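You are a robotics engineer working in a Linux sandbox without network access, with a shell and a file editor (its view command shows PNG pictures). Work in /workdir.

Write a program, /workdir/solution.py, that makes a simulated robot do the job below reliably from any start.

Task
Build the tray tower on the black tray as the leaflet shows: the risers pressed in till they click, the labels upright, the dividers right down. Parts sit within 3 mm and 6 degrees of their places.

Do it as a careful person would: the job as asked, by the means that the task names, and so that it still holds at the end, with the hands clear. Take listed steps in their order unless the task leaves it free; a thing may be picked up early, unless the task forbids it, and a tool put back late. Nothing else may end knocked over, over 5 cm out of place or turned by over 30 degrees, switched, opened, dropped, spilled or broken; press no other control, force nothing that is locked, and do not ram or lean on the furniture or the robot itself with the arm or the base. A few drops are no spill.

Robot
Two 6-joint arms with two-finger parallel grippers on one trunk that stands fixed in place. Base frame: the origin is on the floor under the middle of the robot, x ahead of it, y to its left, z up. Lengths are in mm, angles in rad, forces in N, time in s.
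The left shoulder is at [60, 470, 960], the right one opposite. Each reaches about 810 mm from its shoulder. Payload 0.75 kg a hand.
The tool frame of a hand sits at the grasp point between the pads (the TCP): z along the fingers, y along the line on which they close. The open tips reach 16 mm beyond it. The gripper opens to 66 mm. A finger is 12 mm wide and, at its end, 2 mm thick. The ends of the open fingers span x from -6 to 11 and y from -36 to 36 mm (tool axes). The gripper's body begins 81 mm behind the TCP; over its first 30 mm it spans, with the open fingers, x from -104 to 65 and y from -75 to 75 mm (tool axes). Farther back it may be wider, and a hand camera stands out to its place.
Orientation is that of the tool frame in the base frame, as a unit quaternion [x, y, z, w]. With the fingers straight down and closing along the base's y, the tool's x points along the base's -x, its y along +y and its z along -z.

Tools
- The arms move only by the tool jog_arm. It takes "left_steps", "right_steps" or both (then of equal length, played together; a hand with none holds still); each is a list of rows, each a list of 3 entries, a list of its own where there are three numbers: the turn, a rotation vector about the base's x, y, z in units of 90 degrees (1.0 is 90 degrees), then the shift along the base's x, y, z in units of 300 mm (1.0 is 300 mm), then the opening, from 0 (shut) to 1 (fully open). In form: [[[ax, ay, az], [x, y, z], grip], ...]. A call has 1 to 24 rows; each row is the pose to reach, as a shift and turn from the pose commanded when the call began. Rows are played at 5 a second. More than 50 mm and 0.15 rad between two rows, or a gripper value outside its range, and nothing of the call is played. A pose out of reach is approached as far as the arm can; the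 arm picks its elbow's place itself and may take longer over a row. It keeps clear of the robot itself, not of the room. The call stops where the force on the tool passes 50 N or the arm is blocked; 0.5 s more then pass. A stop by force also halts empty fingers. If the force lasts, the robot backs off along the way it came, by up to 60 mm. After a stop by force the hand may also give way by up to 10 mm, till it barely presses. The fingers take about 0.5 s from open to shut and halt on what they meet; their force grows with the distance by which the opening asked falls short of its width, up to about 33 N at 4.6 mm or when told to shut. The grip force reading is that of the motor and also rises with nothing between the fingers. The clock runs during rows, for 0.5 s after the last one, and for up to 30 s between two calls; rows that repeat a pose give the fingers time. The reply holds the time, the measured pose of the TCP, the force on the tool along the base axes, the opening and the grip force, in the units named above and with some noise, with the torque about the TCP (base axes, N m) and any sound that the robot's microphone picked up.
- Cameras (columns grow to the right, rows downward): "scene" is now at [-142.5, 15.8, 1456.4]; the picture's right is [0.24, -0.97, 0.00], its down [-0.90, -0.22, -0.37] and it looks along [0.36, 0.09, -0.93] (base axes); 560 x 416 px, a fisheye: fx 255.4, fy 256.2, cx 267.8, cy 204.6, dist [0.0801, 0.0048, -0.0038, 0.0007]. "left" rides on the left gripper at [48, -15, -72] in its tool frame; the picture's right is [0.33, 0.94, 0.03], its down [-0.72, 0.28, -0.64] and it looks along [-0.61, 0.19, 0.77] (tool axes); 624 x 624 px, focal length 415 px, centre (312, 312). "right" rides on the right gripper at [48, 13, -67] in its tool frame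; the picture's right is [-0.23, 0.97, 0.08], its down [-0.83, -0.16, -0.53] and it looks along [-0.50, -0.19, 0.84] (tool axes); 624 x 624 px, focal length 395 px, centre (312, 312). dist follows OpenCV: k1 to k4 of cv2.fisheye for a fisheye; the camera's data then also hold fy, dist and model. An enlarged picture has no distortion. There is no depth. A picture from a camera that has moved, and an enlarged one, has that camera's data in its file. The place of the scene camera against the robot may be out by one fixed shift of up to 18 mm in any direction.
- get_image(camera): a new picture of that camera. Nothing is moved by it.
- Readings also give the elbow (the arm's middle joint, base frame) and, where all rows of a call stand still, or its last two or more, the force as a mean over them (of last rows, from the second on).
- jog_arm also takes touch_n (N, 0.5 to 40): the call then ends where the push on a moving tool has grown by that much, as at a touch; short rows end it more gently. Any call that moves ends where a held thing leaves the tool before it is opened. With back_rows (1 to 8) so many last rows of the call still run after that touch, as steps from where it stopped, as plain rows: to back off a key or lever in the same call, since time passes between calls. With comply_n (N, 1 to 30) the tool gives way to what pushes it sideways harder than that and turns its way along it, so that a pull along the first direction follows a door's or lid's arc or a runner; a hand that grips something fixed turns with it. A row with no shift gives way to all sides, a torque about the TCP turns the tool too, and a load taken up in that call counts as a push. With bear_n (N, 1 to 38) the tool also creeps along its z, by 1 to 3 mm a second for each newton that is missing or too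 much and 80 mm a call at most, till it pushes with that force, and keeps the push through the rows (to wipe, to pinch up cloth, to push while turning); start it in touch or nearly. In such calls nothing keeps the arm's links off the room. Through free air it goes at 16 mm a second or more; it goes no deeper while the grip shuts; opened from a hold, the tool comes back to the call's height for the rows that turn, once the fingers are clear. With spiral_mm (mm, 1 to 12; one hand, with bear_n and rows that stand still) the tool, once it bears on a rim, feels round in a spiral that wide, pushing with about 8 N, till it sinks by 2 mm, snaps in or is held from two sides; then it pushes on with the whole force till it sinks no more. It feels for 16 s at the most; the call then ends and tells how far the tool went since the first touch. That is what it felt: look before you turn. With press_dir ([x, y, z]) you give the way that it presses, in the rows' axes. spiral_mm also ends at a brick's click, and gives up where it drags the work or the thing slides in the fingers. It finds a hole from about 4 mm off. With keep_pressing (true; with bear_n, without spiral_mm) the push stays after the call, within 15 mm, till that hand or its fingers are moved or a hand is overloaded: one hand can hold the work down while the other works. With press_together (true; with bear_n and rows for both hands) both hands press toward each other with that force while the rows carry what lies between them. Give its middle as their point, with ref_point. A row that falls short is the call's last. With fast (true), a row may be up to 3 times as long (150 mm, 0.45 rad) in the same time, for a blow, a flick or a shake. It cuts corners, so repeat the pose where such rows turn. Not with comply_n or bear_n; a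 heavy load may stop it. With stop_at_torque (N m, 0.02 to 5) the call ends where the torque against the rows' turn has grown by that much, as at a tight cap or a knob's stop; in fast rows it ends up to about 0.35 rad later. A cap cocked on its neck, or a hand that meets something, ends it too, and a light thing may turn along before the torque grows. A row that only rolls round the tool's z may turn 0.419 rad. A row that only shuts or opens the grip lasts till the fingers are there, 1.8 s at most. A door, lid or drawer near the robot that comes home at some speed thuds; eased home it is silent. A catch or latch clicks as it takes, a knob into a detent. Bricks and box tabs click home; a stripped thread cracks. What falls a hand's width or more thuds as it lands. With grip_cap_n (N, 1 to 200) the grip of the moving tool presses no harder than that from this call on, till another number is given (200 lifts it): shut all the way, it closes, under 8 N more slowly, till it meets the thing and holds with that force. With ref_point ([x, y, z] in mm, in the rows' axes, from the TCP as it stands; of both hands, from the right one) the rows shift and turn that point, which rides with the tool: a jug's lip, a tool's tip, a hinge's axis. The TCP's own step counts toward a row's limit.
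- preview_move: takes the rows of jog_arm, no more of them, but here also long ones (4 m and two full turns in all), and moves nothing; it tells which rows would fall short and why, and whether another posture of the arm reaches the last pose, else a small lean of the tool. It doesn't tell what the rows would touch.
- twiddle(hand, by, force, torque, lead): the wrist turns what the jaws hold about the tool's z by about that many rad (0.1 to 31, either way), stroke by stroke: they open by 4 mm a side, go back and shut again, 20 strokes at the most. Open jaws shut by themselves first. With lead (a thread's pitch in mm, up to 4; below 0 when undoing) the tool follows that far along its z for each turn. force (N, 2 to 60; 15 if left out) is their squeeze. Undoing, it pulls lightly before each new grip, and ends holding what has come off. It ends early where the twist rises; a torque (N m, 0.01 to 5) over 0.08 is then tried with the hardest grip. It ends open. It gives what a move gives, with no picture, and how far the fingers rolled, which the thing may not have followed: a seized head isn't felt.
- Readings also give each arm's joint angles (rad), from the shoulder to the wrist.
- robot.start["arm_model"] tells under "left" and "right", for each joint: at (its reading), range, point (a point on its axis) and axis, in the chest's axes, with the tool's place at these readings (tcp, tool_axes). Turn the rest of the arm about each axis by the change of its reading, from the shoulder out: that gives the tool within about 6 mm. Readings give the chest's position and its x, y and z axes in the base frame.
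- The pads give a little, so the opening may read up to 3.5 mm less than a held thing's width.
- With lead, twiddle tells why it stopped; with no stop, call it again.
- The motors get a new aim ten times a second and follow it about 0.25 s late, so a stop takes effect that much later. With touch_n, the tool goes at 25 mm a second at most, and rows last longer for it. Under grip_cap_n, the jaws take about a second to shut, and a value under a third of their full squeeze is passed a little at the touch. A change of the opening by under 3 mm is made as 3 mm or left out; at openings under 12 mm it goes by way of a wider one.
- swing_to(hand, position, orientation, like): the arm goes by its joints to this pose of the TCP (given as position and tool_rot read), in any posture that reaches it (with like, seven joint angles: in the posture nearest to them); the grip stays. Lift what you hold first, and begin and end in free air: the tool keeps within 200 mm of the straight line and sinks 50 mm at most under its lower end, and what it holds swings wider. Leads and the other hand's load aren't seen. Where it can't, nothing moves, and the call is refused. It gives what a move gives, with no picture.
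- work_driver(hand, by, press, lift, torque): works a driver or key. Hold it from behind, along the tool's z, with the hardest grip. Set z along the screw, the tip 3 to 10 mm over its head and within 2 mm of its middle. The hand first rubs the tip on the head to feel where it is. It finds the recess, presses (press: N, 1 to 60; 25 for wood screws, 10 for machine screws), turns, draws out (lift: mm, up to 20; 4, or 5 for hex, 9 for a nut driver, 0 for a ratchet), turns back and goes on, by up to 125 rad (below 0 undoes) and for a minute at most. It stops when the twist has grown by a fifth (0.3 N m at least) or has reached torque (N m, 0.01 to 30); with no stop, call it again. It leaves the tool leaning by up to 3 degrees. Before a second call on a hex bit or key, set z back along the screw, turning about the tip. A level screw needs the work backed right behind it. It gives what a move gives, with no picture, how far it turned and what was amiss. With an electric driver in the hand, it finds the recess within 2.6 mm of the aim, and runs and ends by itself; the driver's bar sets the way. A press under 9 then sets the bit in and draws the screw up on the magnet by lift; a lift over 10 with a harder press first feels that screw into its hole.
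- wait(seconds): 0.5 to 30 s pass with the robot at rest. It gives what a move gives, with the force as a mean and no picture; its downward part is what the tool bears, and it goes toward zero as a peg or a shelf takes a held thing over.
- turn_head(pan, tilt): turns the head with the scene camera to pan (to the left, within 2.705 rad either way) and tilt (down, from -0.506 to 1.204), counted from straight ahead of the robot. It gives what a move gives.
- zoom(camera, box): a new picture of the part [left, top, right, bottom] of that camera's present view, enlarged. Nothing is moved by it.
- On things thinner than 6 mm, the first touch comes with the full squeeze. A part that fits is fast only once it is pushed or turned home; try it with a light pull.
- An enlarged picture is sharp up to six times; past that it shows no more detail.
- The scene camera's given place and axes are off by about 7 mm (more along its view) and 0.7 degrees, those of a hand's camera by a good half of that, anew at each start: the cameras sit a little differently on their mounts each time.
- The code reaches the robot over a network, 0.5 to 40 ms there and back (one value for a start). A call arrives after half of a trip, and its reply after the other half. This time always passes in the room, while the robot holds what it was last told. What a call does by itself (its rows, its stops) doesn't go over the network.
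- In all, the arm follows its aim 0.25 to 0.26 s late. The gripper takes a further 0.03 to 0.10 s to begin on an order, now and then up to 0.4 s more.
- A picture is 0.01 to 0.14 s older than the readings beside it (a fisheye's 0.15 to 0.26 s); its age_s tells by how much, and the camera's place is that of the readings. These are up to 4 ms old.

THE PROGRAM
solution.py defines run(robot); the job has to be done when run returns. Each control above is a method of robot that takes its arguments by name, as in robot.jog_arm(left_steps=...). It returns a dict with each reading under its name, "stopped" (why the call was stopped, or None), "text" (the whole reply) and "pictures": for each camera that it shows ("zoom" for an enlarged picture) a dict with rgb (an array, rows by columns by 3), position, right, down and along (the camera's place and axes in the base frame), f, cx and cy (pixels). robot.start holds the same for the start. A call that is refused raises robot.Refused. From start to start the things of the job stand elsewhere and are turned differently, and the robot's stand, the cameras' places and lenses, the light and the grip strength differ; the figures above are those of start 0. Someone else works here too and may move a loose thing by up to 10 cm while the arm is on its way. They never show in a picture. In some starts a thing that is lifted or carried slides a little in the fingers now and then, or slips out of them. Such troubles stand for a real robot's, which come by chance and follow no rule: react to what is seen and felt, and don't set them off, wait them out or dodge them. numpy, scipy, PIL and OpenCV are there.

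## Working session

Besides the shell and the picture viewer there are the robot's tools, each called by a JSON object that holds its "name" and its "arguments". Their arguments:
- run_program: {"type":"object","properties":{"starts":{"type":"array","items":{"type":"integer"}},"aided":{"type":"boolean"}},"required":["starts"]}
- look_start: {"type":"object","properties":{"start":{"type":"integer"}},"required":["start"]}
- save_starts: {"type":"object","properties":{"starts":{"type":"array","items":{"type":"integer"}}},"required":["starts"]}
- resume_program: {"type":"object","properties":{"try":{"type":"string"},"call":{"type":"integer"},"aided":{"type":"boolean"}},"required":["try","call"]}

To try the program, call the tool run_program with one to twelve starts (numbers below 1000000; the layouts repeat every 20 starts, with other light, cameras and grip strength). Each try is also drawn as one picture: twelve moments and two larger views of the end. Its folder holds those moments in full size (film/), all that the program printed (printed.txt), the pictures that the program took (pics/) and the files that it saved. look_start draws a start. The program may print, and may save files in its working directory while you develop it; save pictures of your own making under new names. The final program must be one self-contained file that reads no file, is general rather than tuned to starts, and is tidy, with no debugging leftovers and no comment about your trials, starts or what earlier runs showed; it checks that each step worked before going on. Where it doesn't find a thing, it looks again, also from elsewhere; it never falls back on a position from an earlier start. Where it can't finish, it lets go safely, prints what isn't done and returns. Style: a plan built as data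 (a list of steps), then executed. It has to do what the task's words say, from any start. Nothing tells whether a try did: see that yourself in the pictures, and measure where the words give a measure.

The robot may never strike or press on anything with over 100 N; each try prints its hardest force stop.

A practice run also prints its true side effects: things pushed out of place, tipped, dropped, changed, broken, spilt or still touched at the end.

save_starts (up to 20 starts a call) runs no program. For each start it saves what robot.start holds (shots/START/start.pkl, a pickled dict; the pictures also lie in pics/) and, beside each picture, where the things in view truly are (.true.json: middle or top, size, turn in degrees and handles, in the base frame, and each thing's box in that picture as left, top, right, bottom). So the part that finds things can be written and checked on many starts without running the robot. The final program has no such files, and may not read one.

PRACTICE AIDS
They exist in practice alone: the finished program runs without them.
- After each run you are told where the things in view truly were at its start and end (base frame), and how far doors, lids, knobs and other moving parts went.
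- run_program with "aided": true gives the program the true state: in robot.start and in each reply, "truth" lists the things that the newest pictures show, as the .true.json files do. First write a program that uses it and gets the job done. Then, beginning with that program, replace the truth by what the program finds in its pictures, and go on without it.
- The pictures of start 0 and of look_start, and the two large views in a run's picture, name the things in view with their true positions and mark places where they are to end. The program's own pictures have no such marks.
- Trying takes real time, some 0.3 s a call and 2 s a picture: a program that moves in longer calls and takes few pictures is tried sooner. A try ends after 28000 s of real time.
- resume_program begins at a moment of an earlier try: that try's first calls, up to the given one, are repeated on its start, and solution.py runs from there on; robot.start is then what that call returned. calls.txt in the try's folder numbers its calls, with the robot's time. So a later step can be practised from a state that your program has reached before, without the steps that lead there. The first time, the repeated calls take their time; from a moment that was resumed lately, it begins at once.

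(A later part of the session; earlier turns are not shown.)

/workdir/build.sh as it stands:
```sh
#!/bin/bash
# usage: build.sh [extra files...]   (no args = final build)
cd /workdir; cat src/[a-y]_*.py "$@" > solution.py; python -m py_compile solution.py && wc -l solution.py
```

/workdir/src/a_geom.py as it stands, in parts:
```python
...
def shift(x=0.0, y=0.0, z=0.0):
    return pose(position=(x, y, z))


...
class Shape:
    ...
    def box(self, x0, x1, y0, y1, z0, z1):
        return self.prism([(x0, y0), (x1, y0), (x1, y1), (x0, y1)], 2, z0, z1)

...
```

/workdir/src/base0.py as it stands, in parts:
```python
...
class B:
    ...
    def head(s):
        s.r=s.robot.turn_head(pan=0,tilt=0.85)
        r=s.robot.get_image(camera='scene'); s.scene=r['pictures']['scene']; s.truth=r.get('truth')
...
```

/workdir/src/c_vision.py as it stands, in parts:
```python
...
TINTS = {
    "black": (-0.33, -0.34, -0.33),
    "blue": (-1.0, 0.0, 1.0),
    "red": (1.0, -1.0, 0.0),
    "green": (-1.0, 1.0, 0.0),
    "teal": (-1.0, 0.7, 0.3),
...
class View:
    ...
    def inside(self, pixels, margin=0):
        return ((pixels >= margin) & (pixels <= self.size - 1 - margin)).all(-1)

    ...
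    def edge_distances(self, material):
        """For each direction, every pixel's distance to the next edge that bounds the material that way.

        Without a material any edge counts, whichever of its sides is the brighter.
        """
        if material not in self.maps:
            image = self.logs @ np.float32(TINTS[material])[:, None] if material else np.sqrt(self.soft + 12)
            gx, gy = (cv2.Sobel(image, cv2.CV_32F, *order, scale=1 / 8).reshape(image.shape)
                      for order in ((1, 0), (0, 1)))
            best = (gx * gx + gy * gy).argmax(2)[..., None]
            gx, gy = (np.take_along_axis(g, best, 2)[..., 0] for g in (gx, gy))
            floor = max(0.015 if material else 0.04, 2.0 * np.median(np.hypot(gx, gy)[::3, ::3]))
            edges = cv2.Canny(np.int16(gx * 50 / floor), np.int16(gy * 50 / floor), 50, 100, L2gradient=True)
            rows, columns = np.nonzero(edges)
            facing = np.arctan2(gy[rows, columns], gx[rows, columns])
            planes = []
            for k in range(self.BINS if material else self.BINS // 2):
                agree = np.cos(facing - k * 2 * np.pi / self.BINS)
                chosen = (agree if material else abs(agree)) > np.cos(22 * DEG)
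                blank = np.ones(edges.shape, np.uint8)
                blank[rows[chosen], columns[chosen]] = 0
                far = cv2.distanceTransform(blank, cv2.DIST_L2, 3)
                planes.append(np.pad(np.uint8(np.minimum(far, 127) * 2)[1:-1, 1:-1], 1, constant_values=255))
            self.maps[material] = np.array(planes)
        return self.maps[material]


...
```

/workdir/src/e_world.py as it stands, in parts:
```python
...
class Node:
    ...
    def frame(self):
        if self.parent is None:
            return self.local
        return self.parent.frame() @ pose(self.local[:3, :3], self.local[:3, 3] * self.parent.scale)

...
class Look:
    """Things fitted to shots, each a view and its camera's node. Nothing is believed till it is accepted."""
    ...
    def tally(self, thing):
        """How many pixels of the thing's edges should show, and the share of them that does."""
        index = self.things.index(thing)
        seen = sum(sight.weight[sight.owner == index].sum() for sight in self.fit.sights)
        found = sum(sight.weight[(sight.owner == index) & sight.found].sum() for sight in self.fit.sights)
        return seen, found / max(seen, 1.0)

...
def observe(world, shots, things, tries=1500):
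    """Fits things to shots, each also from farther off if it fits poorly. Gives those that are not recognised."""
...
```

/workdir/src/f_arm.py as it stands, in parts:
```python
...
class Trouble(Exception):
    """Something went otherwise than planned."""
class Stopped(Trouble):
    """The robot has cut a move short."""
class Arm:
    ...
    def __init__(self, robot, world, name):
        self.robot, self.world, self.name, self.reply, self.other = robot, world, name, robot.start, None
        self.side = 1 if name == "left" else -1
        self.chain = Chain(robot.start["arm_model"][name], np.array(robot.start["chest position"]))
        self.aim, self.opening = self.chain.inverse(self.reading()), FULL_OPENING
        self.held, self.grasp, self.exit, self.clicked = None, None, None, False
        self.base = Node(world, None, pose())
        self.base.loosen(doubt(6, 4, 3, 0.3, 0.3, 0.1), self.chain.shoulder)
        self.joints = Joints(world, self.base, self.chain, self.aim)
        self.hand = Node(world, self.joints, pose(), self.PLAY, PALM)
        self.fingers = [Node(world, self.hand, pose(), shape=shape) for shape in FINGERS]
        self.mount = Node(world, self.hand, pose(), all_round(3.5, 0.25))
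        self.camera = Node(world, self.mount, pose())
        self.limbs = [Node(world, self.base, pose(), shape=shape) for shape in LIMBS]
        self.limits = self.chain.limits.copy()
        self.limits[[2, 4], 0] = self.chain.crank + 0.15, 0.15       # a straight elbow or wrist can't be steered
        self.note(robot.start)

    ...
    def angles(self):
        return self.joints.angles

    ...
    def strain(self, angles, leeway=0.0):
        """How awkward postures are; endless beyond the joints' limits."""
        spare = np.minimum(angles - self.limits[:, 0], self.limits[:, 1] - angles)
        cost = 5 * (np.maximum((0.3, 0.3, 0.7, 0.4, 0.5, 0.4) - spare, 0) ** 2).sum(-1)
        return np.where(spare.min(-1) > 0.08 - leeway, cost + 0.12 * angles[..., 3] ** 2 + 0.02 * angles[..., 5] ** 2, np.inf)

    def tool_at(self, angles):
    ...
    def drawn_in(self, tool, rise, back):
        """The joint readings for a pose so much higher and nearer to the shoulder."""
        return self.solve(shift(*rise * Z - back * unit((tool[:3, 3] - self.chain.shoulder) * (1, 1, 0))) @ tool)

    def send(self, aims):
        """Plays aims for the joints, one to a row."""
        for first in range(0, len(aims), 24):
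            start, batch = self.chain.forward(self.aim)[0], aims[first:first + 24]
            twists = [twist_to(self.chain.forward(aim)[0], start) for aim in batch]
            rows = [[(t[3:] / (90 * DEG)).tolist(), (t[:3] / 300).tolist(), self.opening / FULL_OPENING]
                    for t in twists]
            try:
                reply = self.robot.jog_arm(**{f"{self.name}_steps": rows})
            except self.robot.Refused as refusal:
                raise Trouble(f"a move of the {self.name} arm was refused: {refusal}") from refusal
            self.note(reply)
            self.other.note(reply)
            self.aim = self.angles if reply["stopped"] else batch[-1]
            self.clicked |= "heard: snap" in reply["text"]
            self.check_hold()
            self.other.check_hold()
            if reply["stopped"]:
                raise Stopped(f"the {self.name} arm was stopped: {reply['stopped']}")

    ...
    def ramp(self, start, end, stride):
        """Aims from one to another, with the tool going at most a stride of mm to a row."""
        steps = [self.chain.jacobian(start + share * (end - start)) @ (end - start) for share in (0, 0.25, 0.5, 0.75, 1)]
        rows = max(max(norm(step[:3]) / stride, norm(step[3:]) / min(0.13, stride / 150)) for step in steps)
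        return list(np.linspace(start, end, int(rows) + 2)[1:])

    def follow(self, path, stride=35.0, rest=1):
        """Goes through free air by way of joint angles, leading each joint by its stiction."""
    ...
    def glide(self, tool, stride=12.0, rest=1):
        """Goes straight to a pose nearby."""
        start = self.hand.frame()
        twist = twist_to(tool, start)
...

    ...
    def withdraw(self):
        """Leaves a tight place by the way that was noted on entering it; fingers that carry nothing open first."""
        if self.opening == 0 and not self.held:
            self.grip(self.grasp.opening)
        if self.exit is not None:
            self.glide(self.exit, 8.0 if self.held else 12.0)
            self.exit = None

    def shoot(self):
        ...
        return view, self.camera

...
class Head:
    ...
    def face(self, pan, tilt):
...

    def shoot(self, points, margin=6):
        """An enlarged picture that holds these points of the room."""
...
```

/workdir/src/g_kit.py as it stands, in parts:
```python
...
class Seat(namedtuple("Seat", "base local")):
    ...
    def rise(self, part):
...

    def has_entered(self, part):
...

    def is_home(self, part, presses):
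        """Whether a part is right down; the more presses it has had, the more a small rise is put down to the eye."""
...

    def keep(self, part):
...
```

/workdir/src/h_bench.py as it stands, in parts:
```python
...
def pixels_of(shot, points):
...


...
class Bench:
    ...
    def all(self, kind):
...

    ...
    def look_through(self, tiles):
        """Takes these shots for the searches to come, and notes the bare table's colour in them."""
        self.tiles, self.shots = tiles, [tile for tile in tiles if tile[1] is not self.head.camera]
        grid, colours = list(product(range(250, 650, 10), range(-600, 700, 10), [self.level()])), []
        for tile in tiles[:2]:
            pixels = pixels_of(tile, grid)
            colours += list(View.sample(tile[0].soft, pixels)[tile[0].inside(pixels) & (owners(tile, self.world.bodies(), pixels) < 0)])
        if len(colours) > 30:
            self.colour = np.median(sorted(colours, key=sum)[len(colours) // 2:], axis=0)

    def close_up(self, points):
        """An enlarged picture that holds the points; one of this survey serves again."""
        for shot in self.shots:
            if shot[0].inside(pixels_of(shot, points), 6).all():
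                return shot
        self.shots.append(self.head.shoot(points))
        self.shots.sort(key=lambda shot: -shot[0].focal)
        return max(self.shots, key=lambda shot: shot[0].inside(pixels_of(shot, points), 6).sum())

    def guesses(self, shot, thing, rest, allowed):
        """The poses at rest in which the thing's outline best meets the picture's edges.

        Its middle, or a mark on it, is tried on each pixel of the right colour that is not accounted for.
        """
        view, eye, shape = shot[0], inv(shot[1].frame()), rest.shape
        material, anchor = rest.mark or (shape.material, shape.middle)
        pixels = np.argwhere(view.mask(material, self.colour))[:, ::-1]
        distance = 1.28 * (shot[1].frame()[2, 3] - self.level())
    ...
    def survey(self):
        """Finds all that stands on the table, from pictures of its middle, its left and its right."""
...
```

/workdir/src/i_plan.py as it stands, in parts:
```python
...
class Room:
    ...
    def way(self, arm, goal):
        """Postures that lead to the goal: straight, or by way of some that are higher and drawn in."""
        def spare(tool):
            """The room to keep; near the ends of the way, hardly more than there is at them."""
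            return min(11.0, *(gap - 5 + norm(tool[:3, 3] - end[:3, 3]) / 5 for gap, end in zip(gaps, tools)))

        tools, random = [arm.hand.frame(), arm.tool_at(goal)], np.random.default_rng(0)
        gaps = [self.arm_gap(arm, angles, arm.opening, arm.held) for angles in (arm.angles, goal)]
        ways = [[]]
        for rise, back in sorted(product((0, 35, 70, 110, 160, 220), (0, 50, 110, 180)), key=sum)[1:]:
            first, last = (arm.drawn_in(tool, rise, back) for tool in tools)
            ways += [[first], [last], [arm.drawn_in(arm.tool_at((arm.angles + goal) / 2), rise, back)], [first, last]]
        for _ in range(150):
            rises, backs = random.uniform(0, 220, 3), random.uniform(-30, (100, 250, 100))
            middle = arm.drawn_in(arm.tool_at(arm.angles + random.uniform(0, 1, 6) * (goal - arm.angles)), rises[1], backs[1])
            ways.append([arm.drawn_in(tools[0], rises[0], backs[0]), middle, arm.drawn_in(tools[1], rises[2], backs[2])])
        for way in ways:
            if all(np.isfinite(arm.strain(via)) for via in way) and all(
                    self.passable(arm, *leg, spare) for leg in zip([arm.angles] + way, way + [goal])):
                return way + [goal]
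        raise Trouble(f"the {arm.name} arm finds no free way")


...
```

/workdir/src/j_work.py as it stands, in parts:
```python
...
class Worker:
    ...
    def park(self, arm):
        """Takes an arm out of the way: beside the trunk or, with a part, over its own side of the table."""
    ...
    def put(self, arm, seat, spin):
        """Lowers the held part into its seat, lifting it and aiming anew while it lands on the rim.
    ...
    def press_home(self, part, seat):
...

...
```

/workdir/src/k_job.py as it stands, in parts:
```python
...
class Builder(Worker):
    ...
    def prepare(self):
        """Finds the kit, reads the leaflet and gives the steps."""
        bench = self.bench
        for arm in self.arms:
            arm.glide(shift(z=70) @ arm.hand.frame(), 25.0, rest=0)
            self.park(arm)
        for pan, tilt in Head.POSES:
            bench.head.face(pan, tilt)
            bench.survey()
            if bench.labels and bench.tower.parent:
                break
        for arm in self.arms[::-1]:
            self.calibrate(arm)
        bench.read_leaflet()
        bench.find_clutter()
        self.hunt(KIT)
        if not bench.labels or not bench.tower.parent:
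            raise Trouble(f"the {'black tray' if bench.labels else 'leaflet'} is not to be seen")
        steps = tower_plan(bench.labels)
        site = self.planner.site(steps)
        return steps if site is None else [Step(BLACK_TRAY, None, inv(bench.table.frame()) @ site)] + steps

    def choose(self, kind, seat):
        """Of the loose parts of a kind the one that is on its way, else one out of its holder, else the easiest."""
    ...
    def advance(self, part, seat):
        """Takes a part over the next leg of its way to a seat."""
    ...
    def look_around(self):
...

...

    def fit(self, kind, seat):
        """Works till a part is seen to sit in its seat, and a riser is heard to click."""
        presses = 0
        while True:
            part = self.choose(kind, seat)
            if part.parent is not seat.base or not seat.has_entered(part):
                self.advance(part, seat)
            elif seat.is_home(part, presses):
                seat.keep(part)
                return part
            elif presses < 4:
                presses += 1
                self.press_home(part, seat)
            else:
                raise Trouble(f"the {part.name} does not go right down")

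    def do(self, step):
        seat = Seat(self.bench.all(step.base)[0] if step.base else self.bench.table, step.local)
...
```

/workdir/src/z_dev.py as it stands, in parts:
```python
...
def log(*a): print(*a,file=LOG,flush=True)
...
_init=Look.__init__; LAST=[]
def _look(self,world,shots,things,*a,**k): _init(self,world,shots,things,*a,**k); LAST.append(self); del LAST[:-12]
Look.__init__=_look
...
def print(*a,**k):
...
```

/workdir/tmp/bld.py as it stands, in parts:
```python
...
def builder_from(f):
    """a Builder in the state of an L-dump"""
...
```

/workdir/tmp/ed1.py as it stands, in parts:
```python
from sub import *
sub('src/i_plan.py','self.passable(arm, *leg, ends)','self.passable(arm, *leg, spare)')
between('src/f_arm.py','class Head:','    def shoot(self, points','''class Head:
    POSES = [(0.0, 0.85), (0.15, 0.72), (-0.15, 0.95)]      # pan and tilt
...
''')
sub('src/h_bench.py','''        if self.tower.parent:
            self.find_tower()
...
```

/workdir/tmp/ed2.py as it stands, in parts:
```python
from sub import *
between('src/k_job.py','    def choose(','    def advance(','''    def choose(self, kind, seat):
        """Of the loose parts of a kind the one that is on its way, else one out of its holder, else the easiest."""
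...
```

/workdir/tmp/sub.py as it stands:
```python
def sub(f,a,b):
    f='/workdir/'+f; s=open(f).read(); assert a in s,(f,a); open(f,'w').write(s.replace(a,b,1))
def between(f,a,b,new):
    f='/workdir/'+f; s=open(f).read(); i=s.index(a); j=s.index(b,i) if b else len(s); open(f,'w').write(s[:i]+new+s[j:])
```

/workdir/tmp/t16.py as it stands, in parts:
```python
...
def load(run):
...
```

```bash
cd /workdir && cat > tmp/ed3.py <<'EOF'
from sub import *
sub('src/f_arm.py','''        self.limits = self.chain.limits.copy()
        self.limits[[2, 4], 0] = self.chain.crank + 0.15, 0.15 ''','''        self.limits = self.chain.limits + (0.02, -0.02)
        self.limits[[2, 4], 0] = self.chain.crank + 0.25, 0.17 ''')
sub('src/f_arm.py','''        cost = 5 * (np.maximum((0.3, 0.3, 0.7, 0.4, 0.5, 0.4) - spare, 0) ** 2).sum(-1)
        return np.where(spare.min(-1) > 0.08 - leeway, cost + 0.12 * angles[..., 3] ** 2 + 0.02 * angles[..., 5] ** 2, np.inf)
''','''        cost = 5 * (np.maximum((0.28, 0.28, 0.6, 0.38, 0.48, 0.38) - spare, 0) ** 2).sum(-1)
        cost += 0.12 * angles[..., 3] ** 2 + 0.02 * angles[..., 5] ** 2
        return np.where((spare + leeway).min(-1) > 0.06, cost, np.inf)
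''')
sub('src/f_arm.py','''            self.aim = self.angles if reply["stopped"] else batch[-1]
''','''            stopped = "out of reach" if "out of reach" in reply["text"] else reply["stopped"]
            self.aim = self.angles if stopped else batch[-1]
''')
sub('src/f_arm.py','''            if reply["stopped"]:
                raise Stopped(f"the {self.name} arm was stopped: {reply['stopped']}")''','''            if stopped:
                raise Stopped(f"the {self.name} arm was stopped: {stopped}")''')
sub('src/f_arm.py','''        """Aims from one to another, with the tool going at most a stride of mm to a row."""
''','''        """Aims from one toward another, within the limits and with the tool going at most a stride of mm to a row."""
        end = np.clip(end, *self.limits.T)
''')
sub('src/f_arm.py','''        if self.exit is not None:
            self.glide(self.exit, 8.0 if self.held else 12.0)
            self.exit = None
''','''        way_out, self.exit = self.exit, None
        if way_out is not None:
            self.glide(way_out, 8.0 if self.held else 12.0)
        if self.angles[2] < self.limits[2, 0] + 0.08:
            self.follow([self.drawn_in(self.hand.frame(), 0, 15)])
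''')
sub('src/i_plan.py','''            if all(np.isfinite(arm.strain(via)) for via in way) and all(''','''            if all(np.isfinite(arm.strain(via, (0, 0, -0.15, 0, 0, 0))) for via in way) and all(''')
sub('src/k_job.py','''        for arm in self.arms:
            arm.glide(shift(z=70) @ arm.hand.frame(), 25.0, rest=0)
            self.park(arm)
        for pan, tilt in Head.POSES:
            bench.head.face(pan, tilt)
            bench.survey()
            if bench.labels and bench.tower.parent:
                break
''','''        for arm in self.arms:
            with suppress(Trouble):
                arm.follow([arm.drawn_in(arm.hand.frame(), 70, 50)], 25.0, rest=0)
        for pan, tilt in Head.POSES:
            bench.head.face(pan, tilt)
            with suppress(Trouble):
                self.look_around()
            if bench.labels and bench.tower.parent:
                break
''')
between('src/h_bench.py','    def close_up(','    def guesses(','''    def close_up(self, points):
        """An enlarged picture that holds the points; a recent one of this survey serves again."""
        for shot in sorted(self.shots, key=lambda shot: -shot[0].focal):
            if shot[0].inside(pixels_of(shot, points), 6).all():
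                return shot
        self.shots = self.shots[-2:] + [self.head.shoot(points)]
        return self.shots[-1]

''')
sub('src/h_bench.py','''        self.tiles, self.shots = tiles, [tile for tile in tiles if tile[1] is not self.head.camera]
''','''        self.tiles, self.shots = tiles, []
''')
sub('src/z_dev.py','del LAST[:-12]','del LAST[:-30]')
EOF
cd tmp && python ed3.py && cd .. && ./build.sh src/z_dev.py && export OMP_NUM_THREADS=1 OPENBLAS_NUM_THREADS=1 && python tmp/smoke.py 3 2>&1 | tail -4; n=$(grep -n "do long" runs/019_start75/log.txt | cut -d: -f1); tmp/lg.sh 019_start75 $n $((n+112)) | cut -c1-700
```

```text
2290 solution.py
jogs 313
peak MB 379
The tower is built.
calls 336 real 31

= 567 767.3 r1828 do long divider[0 0 3]
> 567 767.3 r1828 pick long divider r-30@[14 0 23]
 L097 570 |x|=1.8 lon:1333/0.89 T [399 -364 757] yaw 164.0 tilt 0 d [-6.9 2.8 4.7] lean 1.0];
 L098 573 |x|=0.5 lon:1360/0.89 T [399 -364 757] yaw 164.0 tilt 0 d [-6.7 2.7 4.3] lean 1.2]; grip 0 w 1.6 30.7;
 L099 579 |x|=1.1 lon:1282/0.90 T [400 -364 802] yaw 164.0 tilt 1 d [-6 2.4 4.4] lean 0.7];
> 579 782.8 r1845 put right
 L100 583 |x|=2.3 lon:665/0.86 pen:3062/0.83 T [379 -4 954] yaw -14.0 tilt 4 d [-0.9 -0.3 3.1] lean 3.2];
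 L101 586 |x|=1.6 lon:670/0.86 pen:3043/0.87 T [378 -6 954] yaw -13.0 tilt 1 d [-1.1 -0.5 4] lean 0.8]; b 0N [0.5 0.2 11.5] F1.7 ; b 0N [1.6 1.4 10.3] F5.6 ; b 1N [1.9 1.4 9.6] F8.1 ; b 4N [1.6 0.9 9.6] F6.2 ; b 4N [0.6 -2.1 5.2] F3.2 ; b 2N [0.6 -2.2 1.8] F6.1 ; b 3N [0.5 -2.2 -0] F0.8 ;
 L102 598 |x|=3.0 lon:713/0.86 pen:2321/0.86 T [376 -7 936] yaw -13.0 tilt 6 d [-1.1 0.4 2.5] lean 4.3]; misfit [-0.5 -0.6 16.5] rise 24.2 lean 4.3;
> 598 808.2 r1910 push_in right long divider b 0N [1.8 -0.2 14.9] F7.4 ; b 0N [2 -0.1 14.8] F11.4 ; b 3N [1.7 -0.4 14.9] F0.9 ; b 5N [1.6 -0.4 14.8] F6.6 ; b 6N [1.5 -0.4 14.7] F8.7 ; b 6N [1.2 -0.5 15] F5.9 ; b 6N [1.7 0.1 14.7] F5.3 ; grip 16.0 w 15.6 0.1;
 L103 610 |x|=2.5 lon:1967/0.93 pen:4600/0.88 T [376 -6 933] yaw -13.0 tilt 7 d [-0.7 0.9 3.6] lean 5.3]; misfit [0.3 1.1 14.5] rise 21.0 lean 5.3;
> 610 821.2 r1955 press_home long divider
 L104 616 |x|=1.2 lon:954/0.93 WIDE T [376 -6 933] yaw -13.0 tilt 7 d [-2.6 1 1.1] lean 6.4];
 L105 619 |x|=1.0 lon:1145/0.93 T [376 -6 933] yaw -13.0 tilt 7 d [-2.2 1.1 1] lean 6.4]; grip 0 w 1.6 31.5;
> 623 848.1 r1978 push_in left long divider b 0N [0.7 -0.1 22.9] F4.1 ; b 2N [0.8 0.2 22.7] F11.9 ; b 5N [0.9 0.6 21.4] F8.1 ; b 7N [2.9 -0.5 19.4] F9.1 ; b 10N [1.1 1.2 19.5] F8.6 ; b 12N [2 0.1 19.2] F14.5 ; grip 16.0 w 15.6 0.1;
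 L106 634 |x|=1.5 lon:1110/0.84 pen:6689/0.91 T [376 -5 933] yaw -13.0 tilt 7 d [-1.4 -0.5 7.4] lean 2.6]; misfit [-0.7 -0.3 18.7] rise 23.4 lean 2.6;
> 634 861.4 r2037 press_home long divider
 L107 637 |x|=1.1 lon:1342/0.86 T [376 -5 933] yaw -13.0 tilt 7 d [-2 -0.2 5.5] lean 3.8];
 L108 640 |x|=0.7 lon:1194/0.90 T [376 -5 933] yaw -13.0 tilt 7 d [-1.7 -0.3 5] lean 4.1]; grip 0 w 1.6 30.8;
> 644 873.0 r2052 push_in left long divider b 0N [0.3 -0.1 24.7] F3.9 ; b 2N [0.1 0 24.3] F6.9 ; b 5N [-0.2 0.8 24.3] F7.7 ; b 7N [0.6 0.2 23.2] F8.4 ; b 10N [-0.3 1 22.5] F8.9 ; b 12N [1.8 -0.6 22.2] F12.7 ; grip 16.0 w 15.6 0.0;
 L109 655 |x|=1.7 lon:1307/0.84 pen:6759/0.91 T [377 -5 933] yaw -13.0 tilt 7 d [-2.2 -0.4 9.5] lean 1.7]; misfit [-0.3 -0.2 20.7] rise 23.9 lean 1.7;
> 655 885.4 r2110 press_home long divider
 L110 658 |x|=2.4 lon:1445/0.82 T [377 -5 933] yaw -13.0 tilt 7 d [-2.6 -0.3 5.3] lean 4.2];
 L111 661 |x|=0.7 lon:1355/0.88 T [377 -5 933] yaw -13.0 tilt 7 d [-2.1 -0.2 4.5] lean 4.5]; grip 0 w 1.6 31.4;
> 666 899.3 r2126 push_in left long divider b 0N [1.4 -0.8 13.5] F1.1 ; b 0N [0.9 -0.4 10.3] F0.9 ; b 0N [0.8 -0.2 5.9] F1.3 ; b 0N [0.8 -0.2 4.7] F5.4 ; b 2N [0.3 0.1 1.6] F2.7 ; b 1N [0.1 0.4 -0.1] F5.4 ; b 2N [0.3 0.1 -0.2] F10.7 ; b 5N [0.1 0.3 -0.1] F3.2 ; b 7N [0.1 0.3 -0.1] F8 ; b 10N [0.2 0.2 -0.1] F14 ; b 12N [0.2 0.2 -0.2] F15.2 ; grip 16.0 w 15.6 0.2;
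 L112 682 |x|=1.2 lon:1282/0.96 pen:6644/0.89 T [379 -6 920] yaw -14.0 tilt 0 d [-4.1 1.2 1.2] lean 0.1]; misfit [-0.3 0.3 -0.4] rise -0.1 lean 0.1;
= 682 916.5 r2212 do short divider[56.07 0 3]
> 682 916.5 r2212 pick short divider r0@[-16 0 23]
 L113 687 |x|=0.4 sho:916/0.96 T [391 -405 763] yaw 165.0 tilt 0 d [-3.9 1 1.3] lean 0.7];
 L114 690 |x|=0.3 sho:877/0.97 T [391 -405 763] yaw 165.0 tilt 0 d [-3.4 0.7 0.8] lean 0.7]; grip 0 w 1.6 30.7;
 L115 695 |x|=0.4 sho:829/0.85 T [393 -404 809] yaw 165.0 tilt 1 d [-3.8 1.1 1.4] lean 0.7];
> 695 939.9 r2233 put right
 L116 698 |x|=1.8 sho:1624/0.93 pen:4620/0.88 T [329 7 954] yaw -104.0 tilt 3 d [-3.2 0.5 2.6] lean 3.2];
 L117 701 |x|=1.1 sho:1574/0.93 pen:4424/0.89 T [331 6 955] yaw -104.0 tilt 3 d [-3.7 0.2 1.7] lean 2.6]; b 0N [0.3 1.2 17] F1.1 ; b 2N [-0.4 1.5 16.7] F2.8 ; b 4N [0 0.9 10.7] F-1 ; b 1N [0.7 1.6 5.4] F5.5 ; b 1N [-0.2 -0.4 0.1] F2.2 ;
 L118 710 |x|=1.8 sho:1493/0.93 pen:4123/0.88 T [328 6 937] yaw -104.0 tilt 3 d [-3.9 0.8 2.8] lean 2.8];
```

```bash
cd /workdir && cat > tmp/ed5.py <<'EOF'
from sub import *
between('src/k_job.py','    def fit(','    def do(','''    def fit(self, kind, seat):
        """Works till a part is seen to sit in its seat, and a riser is heard to click. One that jams is set in anew."""
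        presses = 0
        for _ in range(10):
            part = self.choose(kind, seat)
            if part.parent is not seat.base or not seat.has_entered(part) or presses and seat.rise(part) > 9:
                presses = 0
                self.advance(part, seat)
            elif seat.is_home(part, presses):
                seat.keep(part)
                return part
            else:
                presses += 1
                self.press_home(part, seat)
        raise Trouble(f"the {kind.name} does not go right down")

''')
sub('src/c_vision.py','''        if material not in self.maps:
''','''        if material not in self.maps:
            self.maps = dict(list(self.maps.items())[-2:])
''')
EOF
cd tmp && python ed5.py && cd .. && ./build.sh src/z_dev.py && export OMP_NUM_THREADS=1 OPENBLAS_NUM_THREADS=1 && (python tmp/smoke.py 16 2>&1 | tail -4 & python tmp/smoke.py 5 2>&1 | tail -4; wait); for s in 68 71 72 77 79 66 75; do tail -7 runs/019_start$s/log.txt | head -6 | awk '{printf "%s %s ",$3,$4}'; echo; done; grep -h -B1 "WIDE" runs/019_start{68,71,72,77,79,66,75}/log.txt | grep -c WIDE
```

```text
2293 solution.py
jogs 316
peak MB 318
The tower is built.
calls 339 real 29
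jogs 367
peak MB 309
The tower is built.
calls 390 real 44
|x|=0.4 gre:310/0.94 |x|=0.5 red:327/0.98 |x|=1.5 lon:691/0.88 |x|=0.7 sho:765/0.98 |x|=0.5 sho:807/0.96 |x|=0.9 sho:844/0.96 
|x|=0.7 red:306/0.95 |x|=0.7 gre:321/0.49 |x|=1.4 lon:716/0.94 |x|=0.7 sho:765/0.98 |x|=0.8 sho:821/0.97 |x|=0.8 sho:850/0.99 
|x|=0.8 gre:330/0.89 |x|=1.1 red:363/0.99 |x|=0.6 lon:936/0.93 |x|=1.2 sho:990/0.98 |x|=1.0 sho:931/0.98 |x|=1.3 sho:888/0.99 
|x|=2.3 gre:318/1.00 |x|=0.9 red:352/1.00 |x|=1.8 lon:886/0.95 |x|=0.9 sho:842/0.99 |x|=0.7 sho:880/0.99 |x|=0.7 sho:928/0.98 
|x|=1.9 red:278/0.98 |x|=0.8 gre:305/0.87 |x|=0.6 lon:784/0.99 |x|=0.6 sho:682/0.99 |x|=0.8 sho:711/1.00 |x|=0.7 sho:734/0.99 
|x|=1.0 gre:333/0.99 |x|=1.8 red:371/1.00 |x|=1.0 lon:988/0.91 |x|=1.4 sho:1057/0.97 |x|=1.1 sho:1004/0.97 |x|=0.6 sho:987/1.00 
|x|=0.5 gre:320/0.97 |x|=1.8 red:358/0.98 |x|=0.6 lon:781/0.96 |x|=1.0 sho:984/0.98 |x|=1.0 sho:947/0.97 |x|=0.7 sho:906/0.98 
23
```

```bash
cd /workdir && grep -h "gre:" runs/019_start71/log.txt | cut -c1-70; f=$(ls runs/019_start71/L*green_label.jpg | tail -2); python - $f <<'EOF'
import cv2,sys,numpy as np
a=cv2.imread(sys.argv[1]); b=cv2.imread(sys.argv[2]); cv2.imwrite('/tmp/v.png',np.hstack([a[:,:780],cv2.resize(b[260:520,260:520],(780,780))]))
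EOF
python - <<'EOF'
import re,glob,collections,numpy as np
D=collections.defaultdict(list)
for f in glob.glob('/workdir/runs/01[79]*/log.txt'):
    if 'start74' in f: continue
    for l in open(f):
        if l.startswith('   L') and 'FAILED' not in l:
            for k,n,s in re.findall(r'(\w{3}):(\d+)/([\d.]+)',l): D[k].append((float(s),f[14:25].replace('_start',':'),l.split()[0],n))
for k,v in D.items(): v.sort(); print(k,len(v),np.percentile([a[0] for a in v],[1,5,50]).round(2),v[:5])
EOF
```

```text
   L062 334 |x|=1.9 gre:550/0.82   0.3s
   L063 337 |x|=0.9 gre:350/0.85   0.5s
   L064 343 |x|=1.5 gre:523/0.87   0.4s
   L065 347 |x|=1.7 gre:583/0.77 blu:2325/0.84 WIDE  0.6s
   L066 350 |x|=1.5 gre:618/0.65 blu:2163/0.86   1.0s
   L067 359 |x|=2.4 gre:521/0.76 blu:1936/0.74 WIDE  1.7s
   L068 370 |x|=1.4 gre:702/0.87 blu:2475/0.81 WIDE  1.7s
   L136 763 |x|=0.7 gre:321/0.49   0.1s
pen 360 [0.78 0.82 0.89] [(0.76, '019:71', 'L001', '3024'), (0.77, '017:40', 'L101', '4497'), (0.78, '017:40', 'L102', '4360'), (0.78, '017:47', 'L130', '3665'), (0.78, '017:50', 'L110', '5750')]
bla 418 [0.66 0.74 0.87] [(0.61, '017:53', 'L005', '2169'), (0.62, '019:66', 'L057', '891'), (0.64, '017:44', 'L025', '752'), (0.64, '019:68', 'L058', '1186'), (0.66, '019:68', 'L055', '888')]
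blu 481 [0.78 0.82 0.92] [(0.74, '019:71', 'L067', '1936'), (0.75, '019:75', 'L060', '1788'), (0.75, '019:79', 'L084', '1354'), (0.76, '017:47', 'L106', '1062'), (0.77, '019:75', 'L059', '1855')]
ris 815 [0.76 0.83 0.92] [(0.57, '017:50', 'L018', '726'), (0.57, '017:50', 'L019', '743'), (0.7, '019:79', 'L064', '587'), (0.71, '019:79', 'L065', '496'), (0.74, '017:50', 'L020', '783')]
red 116 [0.71 0.75 0.88] [(0.67, '017:59', 'L023', '334'), (0.71, '017:59', 'L021', '515'), (0.72, '017:50', 'L015', '664'), (0.73, '017:50', 'L016', '584'), (0.75, '017:47', 'L078', '830')]
gre 113 [0.5  0.6  0.86] [(0.47, '017:50', 'L064', '738'), (0.49, '019:71', 'L136', '321'), (0.55, '019:77', 'L020', '704'), (0.55, '019:79', 'L080', '493'), (0.57, '019:79', 'L083', '482')]
lon 117 [0.78 0.82 0.93] [(0.68, '017:50', 'L107', '633'), (0.78, '017:47', 'L139', '934'), (0.8, '017:47', 'L138', '961'), (0.81, '017:47', 'L140', '846'), (0.81, '019:79', 'L132', '1232')]
sho 318 [0.84 0.88 0.95] [(0.8, '017:62', 'L121', '1150'), (0.81, '019:79', 'L146', '642'), (0.83, '019:75', 'L129', '1095'), (0.84, '019:66', 'L110', '880'), (0.84, '019:66', 'L124', '1032')]
```

View /tmp/v.png

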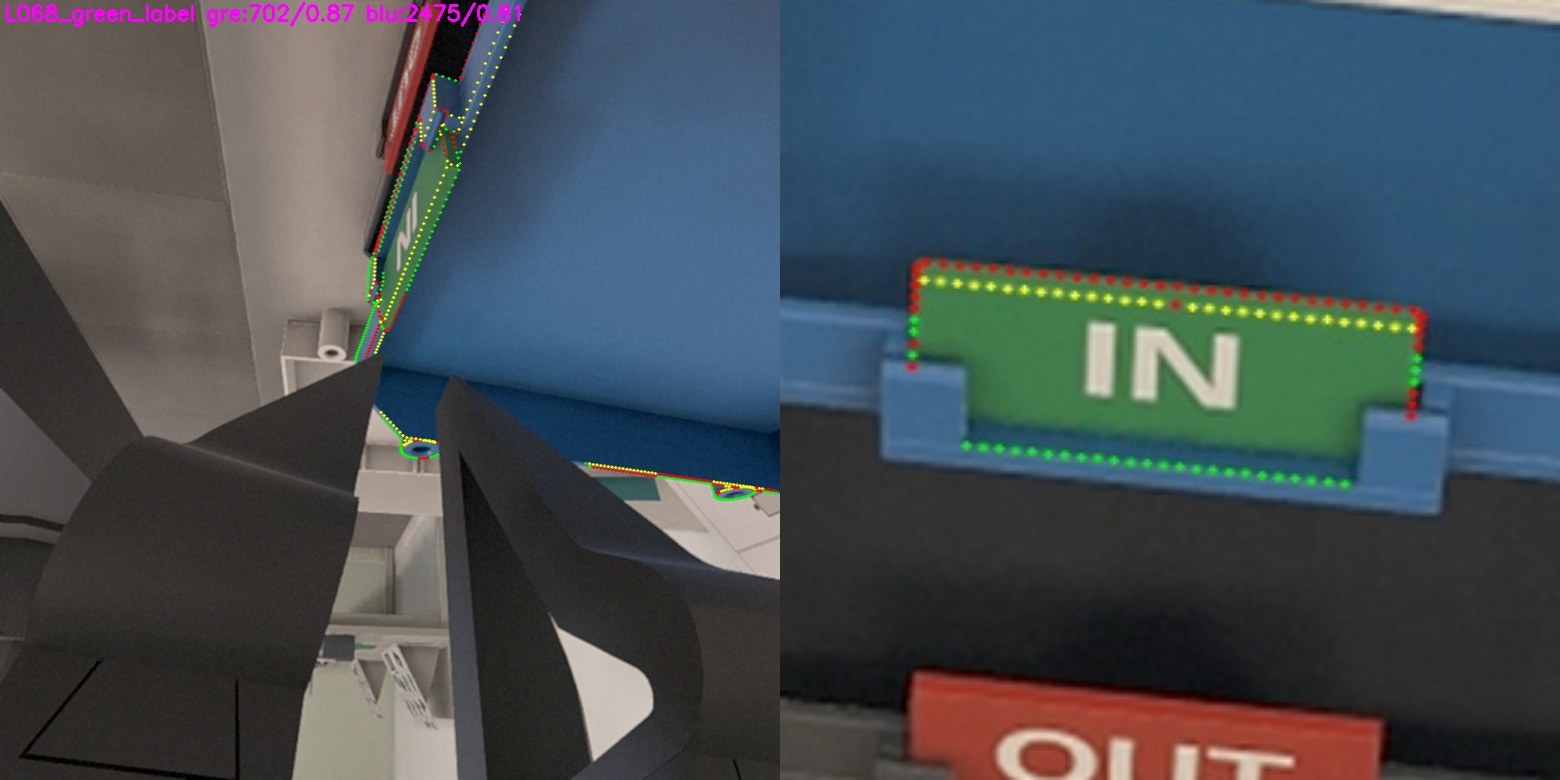

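```bash
cd /workdir/tmp && export OMP_NUM_THREADS=1 OPENBLAS_NUM_THREADS=1 && cat > t41.py <<'EOF'
"""re-observe dumps with other tints"""
from bld import *
import re
F=sorted(glob.glob('/workdir/runs/019_start7[179]/L*green_label.pkl')+glob.glob('/workdir/runs/017_start50/L*green_label.pkl'))
for tint in eval(sys.argv[1]):
    TINTS['green']=tint; out=[]
    for f in F:
        B=builder_from(f); observe(B.world,B.shots,B.seen); out.append(Look(B.world,B.shots,B.seen,0).tally(B.seen[0])[1])
    print(tint,np.round(np.sort(out)[:12],2),np.mean(out).round(2))
EOF
python t41.py "[(-1,1,0)]" & python t41.py "[(-.7,1.3,-.6)]"; wait; python - <<'EOF'
import pickle,cv2,numpy as np,glob
ims=[]
for f,k,box in(('019_start71/L136',0,(200,200,360,360)),('019_start71/L065',0,(200,0,500,300)),('019_start71/L065',1,(200,260,360,420))):
    D=pickle.load(open(glob.glob(f'/workdir/runs/{f}*.pkl')[0],'rb')); im=cv2.imdecode(D['shots'][k]['png'],1)[box[1]:box[3],box[0]:box[2],::-1]
    ims.append(cv2.resize(np.uint8(255*(im/255)**.6),(520,520),interpolation=cv2.INTER_CUBIC))
cv2.imwrite('/tmp/v.png',np.hstack(ims))
EOF
```

```text
(-0.7, 1.3, -0.6) [0.65 0.72 0.73 0.74 0.75 0.75 0.77 0.77 0.8  0.81 0.83 0.84] 0.86
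(-1, 1, 0) [0.5  0.52 0.54 0.56 0.58 0.6  0.63 0.63 0.65 0.66 0.66 0.66] 0.76
```

View /tmp/v.png

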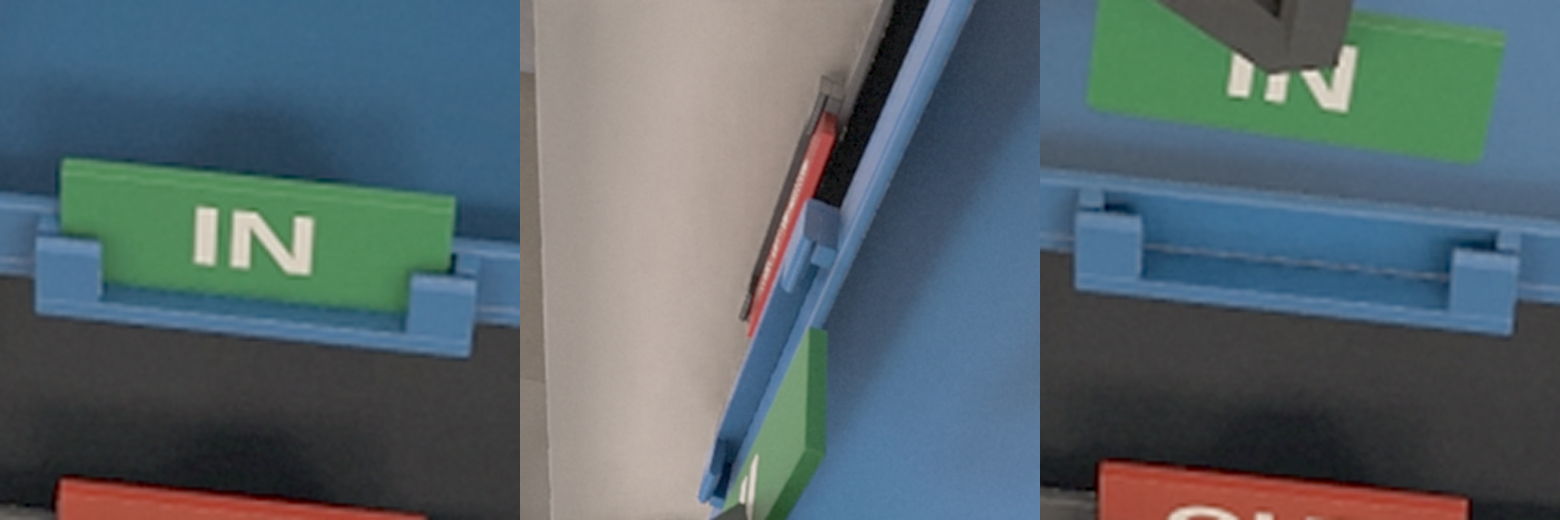

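```bash
cd /workdir/tmp && export OMP_NUM_THREADS=1 OPENBLAS_NUM_THREADS=1 && python - <<'EOF'
from sub import *
sub('src/c_vision.py','"green": (-1.0, 1.0, 0.0)','"green": (-0.7, 1.3, -0.6)')
EOF
cat t13.py
```

```text
from fake import *
def traits(shot,t,bodies,table):
    p=pixels_of(shot,t.corners()); lo,hi=np.maximum(p.min(0),0),np.minimum(p.max(0),shot[0].size-1)
    if (hi<=lo).any(): return
    px=np.random.default_rng(0).uniform(lo,hi,(600,2)); px=px[owners(shot,bodies,px)==bodies.index(t)]
    if len(px)<30: return
    r,g,b=np.log((View.sample(shot[0].soft,px)+4)/(table+4)).T
    return np.median([(r+g+b)/3,r-g,b-g],axis=1)
if __name__=='__main__':
  for n in map(int,sys.argv[1:]):
    r=Fake(n); w=World(); A=[Arm(r,w,s) for s in('left','right')]; b=Bench(r,w)
    for a in A: a.base.local=shift(z=-3000)
    b.survey(); print(n,[t.name for t in b.things if not t.parent],flush=True)
    pickle.dump([(t.shape.material,traits(b.close_up(t.corners()),t,w.bodies(),b.colour)) for t in b.things if t.parent],open(f'/tmp/col{n}.pkl','wb'))
```

```bash
cd /workdir/tmp && export OMP_NUM_THREADS=1 OPENBLAS_NUM_THREADS=1 && sed -i 's/b=Bench(r,w)$/b=Bench(r,w); b.head.face(0,.85)/' t13.py && (python t13.py 0 1 2 3 4 5 6 7 9 | tr '\n' ' ' & python t13.py 10 11 12 13 14 15 16 18 19 | tr '\n' ' '; wait); cd ..; ./build.sh src/z_dev.py; python tmp/smoke.py 9 2>&1 | tail -2
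```

```text
10 [] 11 ['riser'] 12 ['riser'] 13 [] 14 [] 15 [] 16 [] 18 [] 19 ['riser'] 0 [] 1 [] 2 [] 3 [] 4 [] 5 [] 6 ['riser'] 7 [] 9 [] 2293 solution.py
The tower is built.
calls 328 real 29
```

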